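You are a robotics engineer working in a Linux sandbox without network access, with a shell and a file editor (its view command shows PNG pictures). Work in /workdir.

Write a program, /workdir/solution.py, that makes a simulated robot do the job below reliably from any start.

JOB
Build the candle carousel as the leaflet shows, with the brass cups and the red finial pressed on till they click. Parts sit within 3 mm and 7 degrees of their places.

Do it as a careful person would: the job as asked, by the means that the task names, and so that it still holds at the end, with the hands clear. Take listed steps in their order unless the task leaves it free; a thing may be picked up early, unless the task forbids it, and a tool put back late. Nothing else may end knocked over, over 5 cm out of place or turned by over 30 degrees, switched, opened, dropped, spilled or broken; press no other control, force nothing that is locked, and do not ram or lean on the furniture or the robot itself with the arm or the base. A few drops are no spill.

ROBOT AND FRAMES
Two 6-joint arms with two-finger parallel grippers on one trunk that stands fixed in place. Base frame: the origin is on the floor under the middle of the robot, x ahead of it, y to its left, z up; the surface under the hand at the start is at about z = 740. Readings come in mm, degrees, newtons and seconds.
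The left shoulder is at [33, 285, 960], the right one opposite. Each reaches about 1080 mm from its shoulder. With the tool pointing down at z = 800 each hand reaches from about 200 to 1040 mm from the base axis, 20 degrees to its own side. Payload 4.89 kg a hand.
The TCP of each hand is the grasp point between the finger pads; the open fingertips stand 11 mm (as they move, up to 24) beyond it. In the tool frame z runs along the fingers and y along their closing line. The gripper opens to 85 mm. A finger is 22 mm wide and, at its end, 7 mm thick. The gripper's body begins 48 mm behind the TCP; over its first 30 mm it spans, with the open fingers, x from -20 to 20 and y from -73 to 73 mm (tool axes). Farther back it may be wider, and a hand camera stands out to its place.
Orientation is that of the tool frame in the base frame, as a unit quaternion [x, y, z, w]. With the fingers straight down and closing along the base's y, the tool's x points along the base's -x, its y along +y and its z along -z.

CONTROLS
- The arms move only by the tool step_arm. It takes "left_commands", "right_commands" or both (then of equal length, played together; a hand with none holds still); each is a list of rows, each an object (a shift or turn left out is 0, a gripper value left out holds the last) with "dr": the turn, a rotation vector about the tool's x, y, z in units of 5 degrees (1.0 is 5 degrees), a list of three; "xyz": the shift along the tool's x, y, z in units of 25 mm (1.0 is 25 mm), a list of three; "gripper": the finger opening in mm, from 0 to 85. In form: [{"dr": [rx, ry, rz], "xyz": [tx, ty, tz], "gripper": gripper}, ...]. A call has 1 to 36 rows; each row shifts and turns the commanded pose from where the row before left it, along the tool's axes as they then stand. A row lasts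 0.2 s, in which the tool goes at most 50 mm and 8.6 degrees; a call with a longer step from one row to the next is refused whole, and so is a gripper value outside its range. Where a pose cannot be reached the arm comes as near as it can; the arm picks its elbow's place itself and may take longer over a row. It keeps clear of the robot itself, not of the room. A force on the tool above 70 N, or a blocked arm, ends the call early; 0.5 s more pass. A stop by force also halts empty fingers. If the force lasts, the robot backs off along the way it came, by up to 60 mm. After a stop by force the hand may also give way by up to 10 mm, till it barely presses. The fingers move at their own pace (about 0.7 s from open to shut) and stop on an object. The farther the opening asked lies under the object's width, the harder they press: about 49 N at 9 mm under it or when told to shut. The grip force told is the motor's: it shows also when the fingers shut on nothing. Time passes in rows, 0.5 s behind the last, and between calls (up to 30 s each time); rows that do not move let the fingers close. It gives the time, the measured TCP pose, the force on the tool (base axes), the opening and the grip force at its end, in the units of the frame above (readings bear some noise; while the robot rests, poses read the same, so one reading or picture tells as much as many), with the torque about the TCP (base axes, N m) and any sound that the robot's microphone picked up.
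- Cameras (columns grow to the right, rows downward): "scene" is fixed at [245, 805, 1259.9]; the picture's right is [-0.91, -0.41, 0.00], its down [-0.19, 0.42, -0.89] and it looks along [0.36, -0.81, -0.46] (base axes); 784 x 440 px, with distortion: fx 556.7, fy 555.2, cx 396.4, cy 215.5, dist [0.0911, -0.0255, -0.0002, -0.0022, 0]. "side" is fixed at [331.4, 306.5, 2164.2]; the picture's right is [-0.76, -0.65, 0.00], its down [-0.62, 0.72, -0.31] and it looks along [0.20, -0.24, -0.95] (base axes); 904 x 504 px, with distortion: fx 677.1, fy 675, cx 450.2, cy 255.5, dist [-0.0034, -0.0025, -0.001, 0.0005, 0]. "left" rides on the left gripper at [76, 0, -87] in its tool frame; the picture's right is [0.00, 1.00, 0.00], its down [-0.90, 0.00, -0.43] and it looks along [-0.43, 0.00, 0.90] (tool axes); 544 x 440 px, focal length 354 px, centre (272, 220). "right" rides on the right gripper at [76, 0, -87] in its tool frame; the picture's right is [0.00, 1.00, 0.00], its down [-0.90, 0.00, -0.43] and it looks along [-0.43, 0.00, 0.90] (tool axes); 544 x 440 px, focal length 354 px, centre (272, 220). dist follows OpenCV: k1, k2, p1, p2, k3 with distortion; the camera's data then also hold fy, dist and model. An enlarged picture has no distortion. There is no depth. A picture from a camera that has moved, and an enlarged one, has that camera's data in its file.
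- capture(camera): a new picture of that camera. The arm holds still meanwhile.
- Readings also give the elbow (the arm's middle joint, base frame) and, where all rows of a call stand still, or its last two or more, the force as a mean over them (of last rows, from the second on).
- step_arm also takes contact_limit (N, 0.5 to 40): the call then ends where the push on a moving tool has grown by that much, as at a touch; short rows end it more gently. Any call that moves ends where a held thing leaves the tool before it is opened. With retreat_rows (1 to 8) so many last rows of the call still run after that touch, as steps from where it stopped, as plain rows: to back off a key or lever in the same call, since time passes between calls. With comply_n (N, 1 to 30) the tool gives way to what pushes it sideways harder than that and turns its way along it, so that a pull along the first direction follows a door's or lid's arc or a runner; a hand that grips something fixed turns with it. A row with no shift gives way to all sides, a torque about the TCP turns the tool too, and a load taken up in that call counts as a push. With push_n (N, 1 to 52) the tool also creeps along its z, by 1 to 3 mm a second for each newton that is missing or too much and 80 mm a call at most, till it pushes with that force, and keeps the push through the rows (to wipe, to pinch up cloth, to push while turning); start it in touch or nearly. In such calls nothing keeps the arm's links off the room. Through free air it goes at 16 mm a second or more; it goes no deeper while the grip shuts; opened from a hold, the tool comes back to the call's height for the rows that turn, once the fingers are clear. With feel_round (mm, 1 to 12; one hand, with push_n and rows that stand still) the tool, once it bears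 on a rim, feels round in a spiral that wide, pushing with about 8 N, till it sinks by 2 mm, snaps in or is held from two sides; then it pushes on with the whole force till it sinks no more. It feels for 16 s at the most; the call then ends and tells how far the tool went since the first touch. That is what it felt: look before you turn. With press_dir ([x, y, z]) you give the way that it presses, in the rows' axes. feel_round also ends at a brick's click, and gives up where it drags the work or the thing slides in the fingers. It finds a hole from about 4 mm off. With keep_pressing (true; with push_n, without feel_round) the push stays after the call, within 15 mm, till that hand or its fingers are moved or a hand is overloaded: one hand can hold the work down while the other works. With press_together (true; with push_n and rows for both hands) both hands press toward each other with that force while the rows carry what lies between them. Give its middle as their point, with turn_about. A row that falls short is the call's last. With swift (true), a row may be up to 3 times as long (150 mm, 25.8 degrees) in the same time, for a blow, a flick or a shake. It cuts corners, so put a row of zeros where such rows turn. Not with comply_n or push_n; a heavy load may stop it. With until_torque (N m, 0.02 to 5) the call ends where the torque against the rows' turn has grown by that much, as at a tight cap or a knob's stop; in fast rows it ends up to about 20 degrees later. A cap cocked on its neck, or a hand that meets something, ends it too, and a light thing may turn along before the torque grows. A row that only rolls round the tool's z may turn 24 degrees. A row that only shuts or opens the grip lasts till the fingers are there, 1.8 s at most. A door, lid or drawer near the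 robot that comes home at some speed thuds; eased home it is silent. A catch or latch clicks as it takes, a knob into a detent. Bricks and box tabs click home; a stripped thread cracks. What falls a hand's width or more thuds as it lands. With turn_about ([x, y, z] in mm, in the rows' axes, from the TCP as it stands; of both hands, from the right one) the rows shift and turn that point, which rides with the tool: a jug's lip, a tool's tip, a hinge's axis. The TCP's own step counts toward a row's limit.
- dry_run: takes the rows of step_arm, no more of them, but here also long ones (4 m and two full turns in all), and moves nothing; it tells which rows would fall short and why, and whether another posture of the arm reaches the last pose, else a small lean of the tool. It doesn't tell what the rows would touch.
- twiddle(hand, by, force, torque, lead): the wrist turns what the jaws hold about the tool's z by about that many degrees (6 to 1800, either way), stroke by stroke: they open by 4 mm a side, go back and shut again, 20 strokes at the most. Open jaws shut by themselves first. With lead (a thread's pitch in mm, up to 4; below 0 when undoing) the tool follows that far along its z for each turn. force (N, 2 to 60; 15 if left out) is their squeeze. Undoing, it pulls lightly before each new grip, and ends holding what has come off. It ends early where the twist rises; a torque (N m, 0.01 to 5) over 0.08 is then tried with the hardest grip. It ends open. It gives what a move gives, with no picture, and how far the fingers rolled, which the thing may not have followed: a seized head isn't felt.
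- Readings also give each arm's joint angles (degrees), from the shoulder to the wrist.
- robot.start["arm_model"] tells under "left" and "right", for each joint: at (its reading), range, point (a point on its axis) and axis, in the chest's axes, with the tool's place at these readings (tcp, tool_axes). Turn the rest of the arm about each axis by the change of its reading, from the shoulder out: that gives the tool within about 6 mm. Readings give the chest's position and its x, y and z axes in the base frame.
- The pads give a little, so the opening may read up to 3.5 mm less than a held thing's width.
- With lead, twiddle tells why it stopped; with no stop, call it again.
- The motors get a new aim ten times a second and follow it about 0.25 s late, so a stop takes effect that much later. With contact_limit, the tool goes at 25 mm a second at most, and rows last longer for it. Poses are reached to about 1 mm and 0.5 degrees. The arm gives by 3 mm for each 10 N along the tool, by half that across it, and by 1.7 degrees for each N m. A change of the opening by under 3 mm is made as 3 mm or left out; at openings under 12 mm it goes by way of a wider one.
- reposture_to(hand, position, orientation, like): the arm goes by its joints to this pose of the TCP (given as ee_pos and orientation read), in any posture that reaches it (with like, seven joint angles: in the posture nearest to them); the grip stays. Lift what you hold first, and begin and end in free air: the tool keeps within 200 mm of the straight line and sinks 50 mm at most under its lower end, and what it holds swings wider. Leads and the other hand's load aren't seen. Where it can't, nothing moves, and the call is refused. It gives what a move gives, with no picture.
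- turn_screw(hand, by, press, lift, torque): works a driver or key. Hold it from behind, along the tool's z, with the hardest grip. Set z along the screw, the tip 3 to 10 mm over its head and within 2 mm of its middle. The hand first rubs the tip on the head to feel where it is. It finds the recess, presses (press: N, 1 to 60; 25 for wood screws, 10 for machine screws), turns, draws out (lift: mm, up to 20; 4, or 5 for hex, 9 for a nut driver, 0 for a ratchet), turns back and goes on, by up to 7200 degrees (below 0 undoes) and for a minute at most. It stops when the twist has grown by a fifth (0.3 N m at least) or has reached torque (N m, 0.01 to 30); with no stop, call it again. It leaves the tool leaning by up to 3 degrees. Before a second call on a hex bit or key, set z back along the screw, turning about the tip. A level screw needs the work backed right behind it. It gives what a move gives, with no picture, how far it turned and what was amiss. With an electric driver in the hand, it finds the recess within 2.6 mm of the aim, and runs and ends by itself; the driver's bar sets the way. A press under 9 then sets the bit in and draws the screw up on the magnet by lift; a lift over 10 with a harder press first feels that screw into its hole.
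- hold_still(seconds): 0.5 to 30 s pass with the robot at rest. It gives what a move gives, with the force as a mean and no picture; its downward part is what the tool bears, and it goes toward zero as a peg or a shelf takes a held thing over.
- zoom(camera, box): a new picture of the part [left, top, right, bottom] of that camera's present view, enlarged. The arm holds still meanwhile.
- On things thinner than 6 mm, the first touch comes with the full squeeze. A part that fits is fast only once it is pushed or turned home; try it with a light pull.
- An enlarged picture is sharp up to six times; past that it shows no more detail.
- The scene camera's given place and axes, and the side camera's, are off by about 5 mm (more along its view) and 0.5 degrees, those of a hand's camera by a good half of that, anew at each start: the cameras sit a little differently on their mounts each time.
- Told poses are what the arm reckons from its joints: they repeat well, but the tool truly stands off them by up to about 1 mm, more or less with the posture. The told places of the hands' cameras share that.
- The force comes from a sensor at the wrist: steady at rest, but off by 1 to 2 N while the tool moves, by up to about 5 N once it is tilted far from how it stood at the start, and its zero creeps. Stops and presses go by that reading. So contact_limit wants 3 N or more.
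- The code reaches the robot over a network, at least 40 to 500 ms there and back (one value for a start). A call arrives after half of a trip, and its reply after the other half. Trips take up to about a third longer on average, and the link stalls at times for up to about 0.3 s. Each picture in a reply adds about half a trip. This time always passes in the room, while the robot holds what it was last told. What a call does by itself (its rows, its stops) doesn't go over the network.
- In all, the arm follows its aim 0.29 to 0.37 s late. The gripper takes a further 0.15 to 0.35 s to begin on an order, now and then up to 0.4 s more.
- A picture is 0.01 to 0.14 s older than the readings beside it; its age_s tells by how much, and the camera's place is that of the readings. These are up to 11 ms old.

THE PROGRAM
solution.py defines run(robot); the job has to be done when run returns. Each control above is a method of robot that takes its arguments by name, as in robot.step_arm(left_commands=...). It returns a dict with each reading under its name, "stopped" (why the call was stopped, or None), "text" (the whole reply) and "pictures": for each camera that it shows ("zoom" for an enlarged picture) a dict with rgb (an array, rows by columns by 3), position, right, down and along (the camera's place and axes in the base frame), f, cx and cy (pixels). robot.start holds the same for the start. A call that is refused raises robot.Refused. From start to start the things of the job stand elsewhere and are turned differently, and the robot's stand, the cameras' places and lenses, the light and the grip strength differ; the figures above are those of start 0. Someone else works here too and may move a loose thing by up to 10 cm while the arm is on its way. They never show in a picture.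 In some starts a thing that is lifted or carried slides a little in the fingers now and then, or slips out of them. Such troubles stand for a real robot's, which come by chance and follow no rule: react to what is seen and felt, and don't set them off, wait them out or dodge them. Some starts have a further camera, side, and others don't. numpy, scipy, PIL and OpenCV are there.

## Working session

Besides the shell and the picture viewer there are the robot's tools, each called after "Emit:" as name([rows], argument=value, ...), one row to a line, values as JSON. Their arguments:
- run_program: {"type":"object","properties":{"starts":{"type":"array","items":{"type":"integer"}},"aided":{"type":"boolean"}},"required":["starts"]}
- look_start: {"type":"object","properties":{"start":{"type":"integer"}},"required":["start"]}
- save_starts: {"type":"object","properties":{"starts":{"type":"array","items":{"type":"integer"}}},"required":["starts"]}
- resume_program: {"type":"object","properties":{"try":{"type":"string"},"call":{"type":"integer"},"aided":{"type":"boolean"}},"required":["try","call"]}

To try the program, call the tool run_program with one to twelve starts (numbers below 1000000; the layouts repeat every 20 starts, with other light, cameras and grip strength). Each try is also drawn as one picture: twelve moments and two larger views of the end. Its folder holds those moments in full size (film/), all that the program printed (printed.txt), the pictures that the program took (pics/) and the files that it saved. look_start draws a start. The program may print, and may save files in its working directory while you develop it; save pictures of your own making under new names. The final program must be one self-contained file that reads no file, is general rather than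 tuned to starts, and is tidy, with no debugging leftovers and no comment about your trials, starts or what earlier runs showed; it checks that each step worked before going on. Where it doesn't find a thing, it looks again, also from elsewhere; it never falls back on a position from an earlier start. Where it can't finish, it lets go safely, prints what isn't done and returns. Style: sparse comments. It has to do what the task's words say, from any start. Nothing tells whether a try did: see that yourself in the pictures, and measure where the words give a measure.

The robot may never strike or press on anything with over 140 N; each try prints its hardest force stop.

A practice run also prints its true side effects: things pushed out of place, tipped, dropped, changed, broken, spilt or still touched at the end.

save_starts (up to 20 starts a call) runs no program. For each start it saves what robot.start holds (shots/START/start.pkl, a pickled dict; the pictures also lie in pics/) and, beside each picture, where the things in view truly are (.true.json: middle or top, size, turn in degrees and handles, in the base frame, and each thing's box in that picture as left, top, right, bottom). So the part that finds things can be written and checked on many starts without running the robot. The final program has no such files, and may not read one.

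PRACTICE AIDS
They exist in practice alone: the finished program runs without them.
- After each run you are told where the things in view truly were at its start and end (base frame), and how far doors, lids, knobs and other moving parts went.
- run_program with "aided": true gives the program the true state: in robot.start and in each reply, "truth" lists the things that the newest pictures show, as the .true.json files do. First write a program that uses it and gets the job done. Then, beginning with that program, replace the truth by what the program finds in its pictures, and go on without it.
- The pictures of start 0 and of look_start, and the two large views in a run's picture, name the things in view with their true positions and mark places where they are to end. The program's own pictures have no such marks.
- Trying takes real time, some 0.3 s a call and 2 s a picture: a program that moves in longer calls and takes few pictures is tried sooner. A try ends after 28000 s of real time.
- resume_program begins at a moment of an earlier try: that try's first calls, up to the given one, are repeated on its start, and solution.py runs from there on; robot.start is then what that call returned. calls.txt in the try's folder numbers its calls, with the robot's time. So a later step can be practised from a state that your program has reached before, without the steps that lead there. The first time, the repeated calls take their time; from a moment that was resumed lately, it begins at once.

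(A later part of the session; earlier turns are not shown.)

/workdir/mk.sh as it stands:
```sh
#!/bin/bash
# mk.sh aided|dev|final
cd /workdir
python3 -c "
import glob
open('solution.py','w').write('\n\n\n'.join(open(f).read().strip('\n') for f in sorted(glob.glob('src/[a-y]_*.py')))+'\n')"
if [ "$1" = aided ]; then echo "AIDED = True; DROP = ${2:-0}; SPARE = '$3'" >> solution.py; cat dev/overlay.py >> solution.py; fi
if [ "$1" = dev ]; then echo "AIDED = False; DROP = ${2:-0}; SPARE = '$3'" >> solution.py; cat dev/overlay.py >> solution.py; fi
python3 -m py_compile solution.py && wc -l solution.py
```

```bash
cd /workdir; ./mk.sh final; python3 -m pyflakes solution.py 2>&1 | head; sed -n 1,600p solution.py
```

```text
1807 solution.py
python3.13: No module named pyflakes
"""Builds the candle carousel in the leaflet's order.

Parts are found by fitting the outlines of their shapes to the hand cameras'
pictures. Units are mm, N and degrees; poses are 4 x 4 matrices.
"""
from collections import Counter
from contextlib import suppress
from dataclasses import dataclass, replace
from functools import cached_property, lru_cache
from itertools import product

import cv2
import numpy as np
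from scipy.optimize import least_squares
from scipy.spatial import ConvexHull, KDTree
from scipy.spatial.transform import Rotation

UP = np.array([0.0, 0.0, 1.0])


def unit(v):
    return v / np.maximum(np.linalg.norm(v, axis=-1, keepdims=True), 1e-12)


def frame(rotation=np.eye(3), origin=(0, 0, 0)):
    pose = np.eye(4)
    pose[:3, :3], pose[:3, 3] = rotation, origin
    return pose


def shift(x=0.0, y=0.0, z=0.0):
    return frame(origin=(x, y, z))


def turn(x=0.0, y=0.0, z=0.0):
    return frame(Rotation.from_rotvec([x, y, z], degrees=True).as_matrix())


def inverse(pose):
    return frame(pose[:3, :3].T, -pose[:3, :3].T @ pose[:3, 3])


def carry(pose, points):
    return np.asarray(points, float) @ pose[:3, :3].T + pose[:3, 3]


def moved(pose, by):
    return shift(*by) @ pose


def raised(pose, by):
    return moved(pose, UP * by)


def spun(pose, x=0.0, y=0.0, z=0.0):
    """The pose turned about its own origin, by a rotation vector in base axes."""
    return frame(turn(x, y, z)[:3, :3] @ pose[:3, :3], pose[:3, 3])


def heading(v):
    return float(np.degrees(np.arctan2(v[1], v[0])))


def wrap(angle, period=360.0):
    return (angle + period / 2) % period - period / 2


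def angle_between(a, b):
    return float(np.degrees(np.arccos(np.clip(unit(a) @ unit(b), -1, 1))))


def apart(a, b):
    """Level distance between two poses."""
    return float(np.linalg.norm(a[:2, 3] - b[:2, 3]))


# ---------------------------------------------------------------- shapes

class Lathe:
    """A turned solid. Its (r, z) profile runs from the foot outward, up and back in."""

    def __init__(self, colour, profile, at=(0, 0, 0)):
        self.colour, self.at = colour, np.array(at, float)
        self.profile = np.array(profile, float)
        self.run = np.diff(self.profile, axis=0)
        self.normals = unit(self.run[:, ::-1] * [1, -1])
        r, z = self.profile.T
        self.centre = self.at + UP * (z.min() + z.max()) / 2
        self.radius = np.hypot(r.max(), np.ptp(z) / 2)
        self.corners = self.at + np.concatenate([self.sweep(rz, np.arange(24) * np.pi / 12) for rz in self.profile])

    @staticmethod
    def sweep(rz, phi):
        rz = np.broadcast_to(rz, (len(phi), 2))
        return np.stack([rz[:, 0] * np.cos(phi), rz[:, 0] * np.sin(phi), rz[:, 1]], 1)

    def outline(self, eye, step):
        """Rows of point, tangent, outward normal and 1 on a silhouette or 0 on a crease."""
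        eye = eye - self.at
        rows = [np.zeros((0, 10))]
        for corner, before, after in zip(self.profile[1:], self.normals, self.normals[1:]):
            if corner[0] < 0.5:
                continue
            count = max(8, int(2 * np.pi * corner[0] / step))
            phi = (np.arange(count) + 0.5) * 2 * np.pi / count
            points = self.sweep(corner, phi)
            faces = [np.sum(self.sweep(n, phi) * (eye - points), 1) > 0 for n in (before, after)]
            rim = faces[0] != faces[1]
            keep = rim | (faces[0] & (before @ after < 0.87))
            rows.append(np.c_[points, self.sweep([1, 0], phi + np.pi / 2),
                              self.sweep(unit(before + after), phi), rim][keep])
        reach, bearing = np.hypot(eye[0], eye[1]), np.arctan2(eye[1], eye[0])
        for start, run, (nr, nz) in zip(self.profile, self.run, self.normals):
            lean = nr * start[0] - nz * (eye[2] - start[1])
            if nr <= 0 or abs(lean) >= nr * reach:
                continue
            count = max(1, round(np.linalg.norm(run) / step))
            rz = start + run * (np.arange(count)[:, None] + 0.5) / count
            for side in (-1, 1):
                phi = np.full(count, bearing + side * np.arccos(lean / (nr * reach)))
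                rows.append(np.c_[self.sweep(rz, phi), self.sweep(unit(run), phi),
                                  self.sweep([nr, nz], phi), np.ones(count)])
        rows = np.concatenate(rows)
        rows[:, :3] += self.at
        return rows

    def surface(self, step):
        """Rows of point and outward normal."""
        rows = []
        for start, run, normal in zip(self.profile, self.run, self.normals):
            count = max(1, round(np.linalg.norm(run) / step))
            for rz in start + run * (np.arange(count)[:, None] + 0.5) / count:
                phi = np.linspace(0, 2 * np.pi, max(4, int(2 * np.pi * rz[0] / step)), False)
                rows.append(np.c_[self.sweep(rz, phi) + self.at, self.sweep(normal, phi)])
        return np.concatenate(rows)

    def hides(self, points, eye):
        p, d = (points - self.at)[:, None], (eye - points)[:, None]
        (r0, z0), (dr, dz) = self.profile[:-1].T, self.run.T
        dz = np.where(dz == 0, 1e-3, dz)
        k, m = r0 * dz + dr * (p[..., 2] - z0), dr * d[..., 2]
        a = dz ** 2 * np.sum(d[..., :2] ** 2, -1) - m ** 2
        b = dz ** 2 * np.sum((p * d)[..., :2], -1) - k * m
        c = dz ** 2 * np.sum(p[..., :2] ** 2, -1) - k ** 2
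        hit = np.zeros(a.shape, bool)
        with np.errstate(invalid="ignore", divide="ignore"):
            root = np.sqrt(b * b - a * c)
            for t in ((-b - root) / a, (-b + root) / a):
                along = (p[..., 2] + t * d[..., 2] - z0) / dz
                hit |= (t > 0) & (t < 1) & (along >= 0) & (along <= 1)
        return hit.any(1)


class Hull:
    """A convex solid given by its corners."""

    def __init__(self, colour, corners):
        self.colour, self.corners = colour, np.array(corners, float)
        hull = ConvexHull(self.corners)
        self.planes, self.triangles = hull.equations, self.corners[hull.simplices]
        self.centre = self.corners.mean(0)
        self.radius = np.linalg.norm(self.corners - self.centre, axis=1).max()
        self.edges = [(*np.delete(self.triangles[i], k, 0), self.planes[i, :3], self.planes[j, :3])
                      for i in range(len(self.planes)) for k, j in enumerate(hull.neighbors[i])
                      if i < j and self.planes[i, :3] @ self.planes[j, :3] < 0.999]

    def outline(self, eye, step):
        rows = [np.zeros((0, 10))]
        for a, b, before, after in self.edges:
            count = round(np.linalg.norm(b - a) / step)
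            faces = before @ (eye - a) > 0, after @ (eye - a) > 0
            if count and any(faces):
                points = a + (b - a) * (np.arange(count)[:, None] + 0.5) / count
                rest = np.r_[unit(b - a), unit(before + after), faces[0] != faces[1]]
                rows.append(np.c_[points, np.tile(rest, (count, 1))])
        return np.concatenate(rows)

    def surface(self, step):
        rows = [np.zeros((0, 6))]
        for (a, b, c), plane in zip(self.triangles, self.planes):
            index = np.arange(round(np.linalg.norm(np.cross(b - a, c - a)) / 2 / step ** 2)) + 1
            u, v = np.sqrt(index * 0.7549 % 1)[:, None], (index * 0.5698 % 1)[:, None]
            rows.append(np.c_[a + u * (b - a + v * (c - b)), np.tile(plane[:3], (len(index), 1))])
        return np.concatenate(rows)

    def hides(self, points, eye):
        height = points @ self.planes[:, :3].T + self.planes[:, 3]
        rate = (eye - points) @ self.planes[:, :3].T
        t = -height / np.where(rate == 0, 1e-12, rate)
        return np.where(rate < 0, t, 0).max(1) < np.where(rate < 0, 1, t).min(1)


def box(colour, xs, ys, zs):
    return Hull(colour, [(x, y, z) for x in xs for y in ys for z in zs])


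def hidden(points, eye, bodies):
    """Which points the eye can't see for the bodies, each a (solids, pose)."""
    covered = np.zeros(len(points), bool)
    for solids, pose in bodies:
        back = inverse(pose)
        local, source = carry(back, points), carry(back, eye)
        rays = unit(local - source)
        for solid in solids:
            near = np.linalg.norm(np.cross(rays, solid.centre - source), axis=1) < solid.radius
            near &= ~covered
            if near.any():
                covered[near] = solid.hides(local[near], source)
    return covered


# ---------------------------------------------------------------- the kit and the hand

def peg(radius, height, at):
    return Lathe("pine", [(0, 0), (radius, 0), (radius, height - 1), (radius - 1, height), (0, height)], at)


def thirds(radius, z):
    return [turn(z=120 * k) @ shift(radius, 0, z) for k in range(3)]


def blade(angle):
    corners = [(x, side * y, z) for x, y in ((14, 3), (74, 16.2), (85, 9))
               for side in (-1, 1) for z in (-1, 1)]
    return Hull("pine", carry(turn(z=angle) @ shift(z=9) @ turn(x=24), corners))


@dataclass(eq=False)
class Kind:
    """period: the turn after which it looks the same, 0 if it is round.
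    tips: the fingertips' height over its foot for a grip from the top.
    lies, waists: the tilts at which it rests on its side, and where to grip it then.
    host, seats, lead: what takes it, where, and how far it slides on.
    """
    name: str
    solids: list
    period: float = 0
    tips: float = 0
    lies: tuple = ()
    waists: tuple = ()
    host: object = None
    seats: list = ()
    lead: float = 0
    clicks: bool = False

    @cached_property
    def cloud(self):
        return np.concatenate([solid.surface(3.0)[:, :3] for solid in self.solids])

    @cached_property
    def marks(self):
        """The solids off its axis, which show how it is turned."""
        return [solid for solid in self.solids if np.hypot(*solid.centre[:2]) > 10]

    @cached_property
    def core(self):
        return Kind(self.name, [solid for solid in self.solids if solid not in self.marks])

    @cached_property
    def height(self):
        return self.cloud[:, 2].max()

    @cached_property
    def radius(self):
        return np.hypot(*self.cloud[:, :2].T).max()

    def resting(self, tilt, yaw=0.0, level=0.0):
        """Its pose when it rests at that tilt, with its middle over the origin."""
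        pose = turn(z=yaw) @ turn(y=tilt) @ shift(z=-self.height / 2)
        return raised(pose, level - carry(pose, self.cloud)[:, 2].min())


BASE_TOP, SOCKET = 21.0, 6.0
BASE = Kind("base", [
    Lathe("pine", [(0, 0), (103.5, 0), (103.5, 4), (105, 6.5), (105, 16), (103.8, 18.5), (101.3, 20.3),
                   (97.5, 21), (0, 21)]),
    Lathe("steel", [(0, 21), (3, 21), (3, 57.3), (1.5, 58.8), (0, 58.8)]),
    *(peg(4, 10, seat[:3, 3]) for seat in thirds(82, BASE_TOP))], period=120)
BEARING = Kind("bearing", [
    Lathe("steel", [(3.3, 1.1), (4.35, 0), (10.4, 0), (11, 0.6), (11, 11.4), (10.4, 12), (4.35, 12),
                    (3.3, 10.9), (3.3, 1.1)])],
    tips=3, lies=(90,), waists=(11, 6), host=BASE, seats=[shift(z=BASE_TOP)], lead=38)
TURNTABLE = Kind("turntable", [
    Lathe("white", [(0, 0), (51, 0), (52, 1), (52, 7), (51, 8), (11, 8), (11, 30), (0, 30)]),
    peg(5, 14, (0, 0, 30)), *(peg(3, 8, seat[:3, 3]) for seat in thirds(36, 8))],
    period=120, tips=13, host=BASE, seats=[shift(z=33) @ turn(z=60)], lead=26)
TREE = Kind("tree", [
    Lathe("green", [(0, 11), (13.4, 11), (13.4, 21), (9.3, 25), (10.75, 26), (10.75, 34), (7.4, 38),
                    (7.2, 43.5), (1, 55), (0, 55)]),
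    Lathe("pine", [(0, 0), (11.3, 0), (12, 0.7), (12, 4), (7, 6.5), (7, 11), (0, 11)])],
    tips=9, lies=(102, 90), waists=(13, 22), host=TURNTABLE, seats=thirds(36, 8), lead=8)
CUP = Kind("brass cup", [
    Lathe("brass", [(0, 0), (16, 0), (17, 1), (17, 3), (10.5, 5), (10.5, 30), (8.35, 30), (7.3, 28.9),
                    (7.3, 15), (0, 15)])],
    tips=8, lies=(103,), waists=(21, 4), host=BASE, seats=thirds(82, BASE_TOP), lead=10, clicks=True)
CANDLE = Kind("candle", [
    Lathe("red", [(0, 0), (6, 0), (7, 1), (7, 64), (2.5, 70), (0, 70)]),
    Lathe("white", [(0, 70), (0.6, 70), (0.6, 75.7), (0, 75.7)])],
    tips=40, lies=(90,), waists=(28, 50, 12), host=CUP, seats=[shift(z=15)], lead=15)
COLUMN = Kind("column", [
    Lathe("pine", [(0, 0), (13.2, 0), (14, 0.8), (14, 20), (7.5, 26), (7.5, 59.3), (9.5, 64), (7.5, 68.5),
                   (7.5, 98), (12, 103), (12, 110), (4, 110), (4, 154), (3, 155), (0, 155)])],
    tips=116, lies=(91,), waists=(42, 84, 132), host=TURNTABLE, seats=[shift(z=30)], lead=14)
FAN = Kind("fan wheel", [
    Lathe("red", [(4.25, 1), (5.3, 0), (12, 0), (13, 1), (13, 33), (12, 34), (5.3, 34), (4.25, 33), (4.25, 1)]),
    *(blade(45 * k) for k in range(8))],
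    period=45, tips=18, host=COLUMN, seats=[shift(z=110)], lead=45)
FINIAL = Kind("finial", [
    Lathe("red", [(0, 12), (4, 12), (4, 1), (5, 0), (10, 0), (10, 12), (10.5, 16), (8.5, 22), (3.2, 27.7),
                  (0.8, 35), (0, 35)])],
    tips=3, lies=(88, 108), waists=(12.5,), host=COLUMN, seats=[shift(z=145)], lead=10, clicks=True)

STEPS = [BEARING, TURNTABLE, TREE, CUP, CANDLE, COLUMN, FAN, FINIAL]

BLOCK = Kind("candle block", [box("pine", (-72, 72), (-24, 24), (0, 22))], period=180)
LEAFLET = Kind("leaflet", [Hull("white", [(x, y, z) for x, z in ((0, 0), (193, 0), (153, 265))
                                          for y in (-210, 210)])], period=360)
DOME = Kind("glass dome", [
    Lathe("brass", [(0, 166), (13.5, 166), (13.5, 171), (9.6, 175), (9.6, 189), (0, 189)]),
    Lathe("glass", [(0, 0), (66, 0), (66, 115), (58, 140), (38, 160), (0, 166)])])
CLOCK = Kind("clock", [
    Hull("brass", [(x, 29 * np.cos(a), 50 + 29 * np.sin(a)) for x in (-13, 13) for a in np.arange(16) * np.pi / 8]),
    box("pine", (-24, 24), (-40, 40), (0, 21))], period=180)

CAMERA_ON_TOOL = frame(np.array([[0, 1, 0], [-0.90298, 0, -0.42969], [-0.42969, 0, 0.90298]]).T,
                       (76.3, 0, -87.5))
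WRIST = [Lathe("black", [(0, -295), (44, -295), (44, -86), (30, -70), (0, -70)]),
         box("black", (-60, -40), (-25, 25), (-150, -86)),
         Hull("black", np.r_[carry(CAMERA_ON_TOOL, [(x, y, z) for x in (-23, 23) for y in (-17, 17)
                                                    for z in (-30, 1)]), [(40, -12, -135), (40, 12, -135)]])]


def finger_reach(gap):
    """How far the fingertips stand beyond the TCP."""
    return 23.5 - 12.8 * (gap / 85) ** 2.5


@lru_cache
def finger_solids(gap):
    tip, half = finger_reach(gap), gap / 2
    solids = []
    for side in (-1, 1):
        pad = [(x, half + y, tip + z) for x in (-11, 11) for y, z in ((0, 0), (8, 0), (21, -38), (0, -38))]
        links = [(x, half + y, tip - 38) for x in (-14, 14) for y in (0, 26)]
        links += [(x, y, z) for x in (-20, 20) for y, z in ((half, -48), (60 + gap / 6, -48),
                                                            (60 + gap / 6, -95), (min(half, 10), -95))]
        solids += [Hull("black", np.multiply(corners, [1, side, 1])) for corners in (pad, links)]
    return solids


@lru_cache
def hand_cloud(gap):
    pads, links = finger_solids(gap)[::2], finger_solids(gap)[1::2]
    edges = [np.linspace(a, b, 16) for pad in pads for a, b, *_ in pad.edges]
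    skins = [solid.surface(step)[:, :3] for solids, step in ((pads, 2.8), (links, 4.5), (WRIST, 12.0))
             for solid in solids]
    return np.concatenate(edges + skins)


# ---------------------------------------------------------------- vision

FOCAL, WIDTH, HEIGHT = 354.0, 544, 440
EDGE_CONTRAST = 0.03
GREY = (-0.5, -0.7), (-0.05, -0.09), (0.05, 0.08)
COLOURS = {  # lowest tints, highest tints, softness
    "red": ((0.4, -0.5), (3, 1), (0.3, 0.2)),
    "green": ((-3, -0.2), (-0.4, 1), (0.3, 0.2)),
    "brass": ((-0.12, 0.38), (0.4, 3), (0.1, 0.2)),
    "pine": ((-0.04, 0.065), (0.22, 0.48), (0.04, 0.07)),
    "white": GREY, "steel": GREY}


def camera_pose(picture):
    u, _, vt = np.linalg.svd(np.stack([picture[k] for k in ("right", "down", "along")], 1))
    return frame(u @ vt, picture["position"])


class View:
    """One picture of a hand's camera, with the table's top at z = 0."""

    def __init__(self, picture, arm, gap):
        self.picture, self.arm, self.gap, self.rgb = picture, arm, gap, picture["rgb"]
        self.f, self.middle = picture["f"], np.array([picture["cx"], picture["cy"]]) - 0.5
        self.holding = [(arm.load.kind.solids, arm.held)] if arm.load else []
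        self.calibrate(arm.mount, arm.level)

    def calibrate(self, mount, level):
        """mount is the camera's true pose in its told one, level the table's told height."""
        told = shift(z=-level) @ camera_pose(self.picture)
        self.tool, self.pose = told @ inverse(CAMERA_ON_TOOL), told @ mount
        self.gripper = (finger_solids(round(self.gap)), self.tool)
        self.load = [(solids, self.tool @ held) for solids, held in self.holding]
        return self

    @property
    def eye(self):
        return self.pose[:3, 3]

    @property
    def projection(self):
        lens = np.array([[self.f, 0, self.middle[0]], [0, self.f, self.middle[1]], [0, 0, 1]])
        return lens @ inverse(self.pose)[:3]

    def pixels(self, points):
        q = carry(inverse(self.pose), points)
        return self.f * q[..., :2] / np.maximum(q[..., 2:], 1.0) + self.middle

    def on_level(self, uv, z):
        """The points at height z that these pixels show."""
        rays = np.c_[(uv - self.middle) / self.f, np.ones(len(uv))] @ self.pose[:3, :3].T
        return self.eye + rays * (z - self.eye[2]) / rays[:, 2:]

    def inside(self, uv, margin=3):
        return np.all((uv > margin) & (uv < np.array(self.rgb.shape[1::-1]) - 1 - margin), -1)

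    def scale(self, point):
        """Pixels to the millimetre at that point."""
        return self.f / max(carry(inverse(self.pose), point)[2], 1.0)

    def coarseness(self, point):
        return max(1, round(self.scale(point)))

    def sample(self, image, uv):
        uv = np.asarray(uv, np.float32)
        return cv2.remap(image, uv[..., 0], uv[..., 1], cv2.INTER_LINEAR,
                         borderMode=cv2.BORDER_REPLICATE)

    @cached_property
    def opponent(self):
        """Brightness and two stressed colour differences."""
        mix = np.array([[1 / 3, 1 / 3, 1 / 3], [1.3, -1.3, 0], [0.6, 0.6, -1.2]], np.float32)
        return cv2.GaussianBlur(self.rgb.astype(np.float32) @ mix.T, (0, 0), 0.9)

    @cached_property
    def tints(self):
        """Red over green and green over blue, measured against the table's own."""
        logs = np.log(cv2.GaussianBlur(self.rgb.astype(np.float32), (0, 0), 0.8) + 12)
        tints = logs[..., :2] - logs[..., 1:]
        uv = self.pixels(np.mgrid[350:800:10, -350:450:10, 0:1].reshape(3, -1).T)
        u, v = uv[self.inside(uv)].astype(int).T
        return tints - np.median(tints[v, u][self.unmasked([self.gripper])[v, u] > 0], 0)

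    def coloured(self, colour):
        """How well each pixel matches a colour, 0 to 1."""
        low, high, soft = np.array(COLOURS[colour], np.float32)
        return np.clip(np.minimum(self.tints - low, high - self.tints) / soft + 0.5, 0, 1).prod(2)

    def unmasked(self, bodies):
        """1 where a pixel shows none of the bodies."""
        mask = np.ones(self.rgb.shape[:2], np.float32)
        for solids, pose in bodies:
            for solid in solids:
                corners = cv2.convexHull(self.pixels(carry(pose, solid.corners)).round().astype(np.int32))
                cv2.fillConvexPoly(mask, corners, 0)
        return cv2.erode(mask, np.ones((5, 5)))

    @lru_cache(maxsize=16)
    def edge_maps(self, shrink):
        """Edge strength, 0 to 1, for eight directions of the normal."""
        image = cv2.resize(self.opponent, None, fx=1 / shrink, fy=1 / shrink,
                           interpolation=cv2.INTER_AREA)
        level = cv2.GaussianBlur(image[..., 0], (0, 0), 2)[..., None] + 25
        gx, gy = (cv2.Scharr(image, -1, *order) / (32 * level) for order in ((1, 0), (0, 1)))
        across = [np.linalg.norm(gx * np.cos(a) + gy * np.sin(a), axis=2).astype(np.float32)
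                  for a in np.arange(8) * np.pi / 8]
        maps = [np.maximum(across[k] - across[k - 4], 0) ** 2 for k in range(8)]
        return [cv2.GaussianBlur(m / (m + (1.3 * EDGE_CONTRAST) ** 2), (0, 0), 0.7) for m in maps]

    def trace(self, solids, pose, others=(), spacing=5.0):
        """The visible edges of a body: their rows, pixels, normals and rim flags."""
        eye = carry(inverse(pose), self.eye)
        step = spacing / self.scale(carry(pose, solids[0].centre))
        rows = np.concatenate([solid.outline(eye, step) for solid in solids])
        rows = rows[self.inside(self.pixels(carry(pose, rows[:, :3])))]
        lifted = carry(pose, rows[:, :3] + 0.1 * rows[:, 6:9])
        rows = rows[~hidden(lifted, self.eye, [(solids, pose), self.gripper, *others])]
        uv = self.pixels(carry(pose, rows[:, :3]))
        along = unit(self.pixels(carry(pose, rows[:, :3] + 0.01 * rows[:, 3:6])) - uv)
        return rows, uv, along[:, ::-1] * [1, -1], rows[:, 9] > 0

    def nearest_edges(self, uv, normals, reach):
        """For each pixel, the offset along its normal of the best edge, and its strength."""
        steps = np.arange(-int(2 * reach) - 3, int(2 * reach) + 4) / 2
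        line = uv[:, None] + normals[:, None] * steps[:, None]
        side = (normals[:, ::-1] * [1.5, -1.5])[:, None]
        colours = sum(self.sample(self.opponent, line + k * side) for k in (-1, 0, 1)) / 3
        slope = np.linalg.norm(colours[:, 2:] - colours[:, :-2], axis=2)
        slope /= colours[..., 0].mean(1, keepdims=True) + 25
        before, here, after, steps = slope[:, :-2], slope[:, 1:-1], slope[:, 2:], steps[2:-2]
        strength = here ** 2 / (here ** 2 + EDGE_CONTRAST ** 2) * ((here >= before) & (here > after))
        best = np.arange(len(uv)), np.argmax(strength * np.exp(-(steps / reach) ** 2), 1)
        bend = np.minimum(before - 2 * here + after, -1e-9)[best]
        return steps[best[1]] + np.clip((before - after)[best] / bend, -1, 1) / 4, strength[best]

    def best_shift(self, uv, normals, rim, reach):
        """The shift in pixels that lays an outline best on the picture's edges."""
        shrink = 2 if reach > 12 else 1
        scores = shift_scores(self.edge_maps(shrink), (uv + 0.5) / shrink - 0.5, normals, rim,
                              int(np.ceil(reach / shrink)))
        peak = np.unravel_index(scores.argmax(), scores.shape)
        return (np.array(peak[::-1]) - len(scores) // 2) * shrink


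def shift_scores(maps, uv, normals, rim, reach):
    scores = np.zeros((2 * reach + 1, 2 * reach + 1), np.float32)
    bins = np.round(np.arctan2(normals[:, 1], normals[:, 0]) * 8 / np.pi).astype(int) % 8
    weights = np.where(rim, 1.0, 0.6)
    height, width = maps[0].shape
    for (u, v), k, weight in zip(np.round(uv).astype(int) - reach, bins, weights):
        left, top = max(u, 0), max(v, 0)
        right, bottom = min(u + 2 * reach + 1, width), min(v + 2 * reach + 1, height)
        if left < right and top < bottom:
            scores[top - v:bottom - v, left - u:right - u] += weight * maps[k][top:bottom, left:right]
    return scores / max(weights.sum(), 1)


@dataclass
class Fit:
    """support is the share of the count outline points that lie on edges."""
    x: np.ndarray
    support: float
    count: int


def fit_edges(scene, x, prior, reaches=(6, 4, 2.5, 2)):
    """Refines parameters x; scene(x) lists (view, solids, pose, other bodies).

    Outlines may swell a little all round, so that blur isn't taken for nearness.
    """
    x, weight = np.array(x, float), 1 / np.r_[prior, 0.08] ** 2
    for reach in reaches:
        items = scene(x)
        rows, uv, normals, rim = zip(*(view.trace(*body) for view, *body in items))
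        if sum(map(len, rows)) < 12:
            return Fit(x, 0.0, 0)
        found = [item[0].nearest_edges(a, b, reach) for item, a, b in zip(items, uv, normals) if len(a)]
        offsets, strength = (np.concatenate(column) for column in zip(*found))
        uv, normals, rim = (np.concatenate(column) for column in (uv, normals, rim))
        slopes = []
        for *nudge, swell in np.eye(len(x) + 1) * 0.02:
            nudged = [view.pixels(carry(pose, r[:, :3] + swell * r[:, 9:] * r[:, 6:9]))
                      for (view, _, pose, _), r in zip(scene(x + nudge), rows)]
            slopes.append(np.sum((np.concatenate(nudged) - uv) * normals, 1) / 0.02)
        slopes, change = np.array(slopes), np.zeros(len(x) + 1)
        kind = np.where(rim, 1.0, 0.6)
        for _ in range(8):
            miss = offsets - change @ slopes
            trust = 0.25 * kind * strength / (1 + (miss / (0.35 * reach)) ** 2) ** 2
            normal = (slopes * trust) @ slopes.T + np.diag(weight)
            change = np.linalg.solve(normal, (slopes * trust) @ offsets - weight * np.r_[x, 0])
        x = x + change[:-1]
    support = np.sum(kind * strength * (np.abs(miss) < 1.5)) / kind.sum()
    return Fit(x, float(support), len(miss))


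def fit_body(views, solids, posed, prior, search, others=()):
    """Fits posed(x) to the views, first trying shifts of up to search mm in the first."""
    x, view = np.zeros(len(prior)), views[0]
    rows, uv, normals, rim = view.trace(solids, posed(x), others)
    if search and len(rows) >= 12:
        points = rows[:, :3]
        reach = min(search * view.scale(carry(posed(x), points.mean(0))), 160)
        wanted = view.best_shift(uv, normals, rim, reach)
        slopes = np.array([(view.pixels(carry(posed(nudge), points)) - uv).ravel() / 0.02
                           for nudge in np.eye(len(x)) * 0.02])
        x = np.linalg.solve(slopes @ slopes.T / len(points) + np.diag(4 / np.square(prior)),
                            slopes @ np.tile(wanted, len(points)) / len(points))
    return fit_edges(lambda x: [(v, solids, posed(x), others) for v in views], x, prior)


# ---------------------------------------------------------------- measuring

def nudged(pose, x):
    """The pose shifted by x[:3] and turned about its origin by x[3:], in base axes."""
    return spun(moved(pose, x[:3]), *x[3:6])


def outline_scores(view, solids, pose, others, reach=1):
    """How well an outline lies on the picture's edges at each shift, on pixels of about a millimetre or more."""
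    shrink = view.coarseness(carry(pose, solids[0].centre))
    _, uv, normals, rim = view.trace(solids, pose, others, spacing=2.0 * shrink)
    scores = shift_scores(view.edge_maps(shrink), (uv + 0.5) / shrink - 0.5, normals, rim, reach)
    return scores * len(uv) / (len(uv) + 10)


def best_turn(views, kind, pose, others=()):
    """The pose turned about its own axis so that its marks match the pictures."""
    def match(twist):
        score = sum(outline_scores(view, kind.marks, pose @ turn(z=twist), others).max() for view in views)
        return score * (1 - abs(twist) / 1000)

    return pose @ turn(z=max(np.arange(-kind.period / 2, kind.period / 2, 150 / kind.radius), key=match))


def measure(views, kind, pose, others=(), search=0.0, height=0.7, tilt=0.1, spin=None):
    """Refines a part's pose; height, tilt and spin say how unsure these are."""
    if spin is None:
        spin = 3.0 if kind.period else 0.01
    prior = [5, 5, height, tilt, tilt, spin]
    fit = fit_body(views, kind.solids, lambda x: nudged(pose, x), prior, search, others)
```

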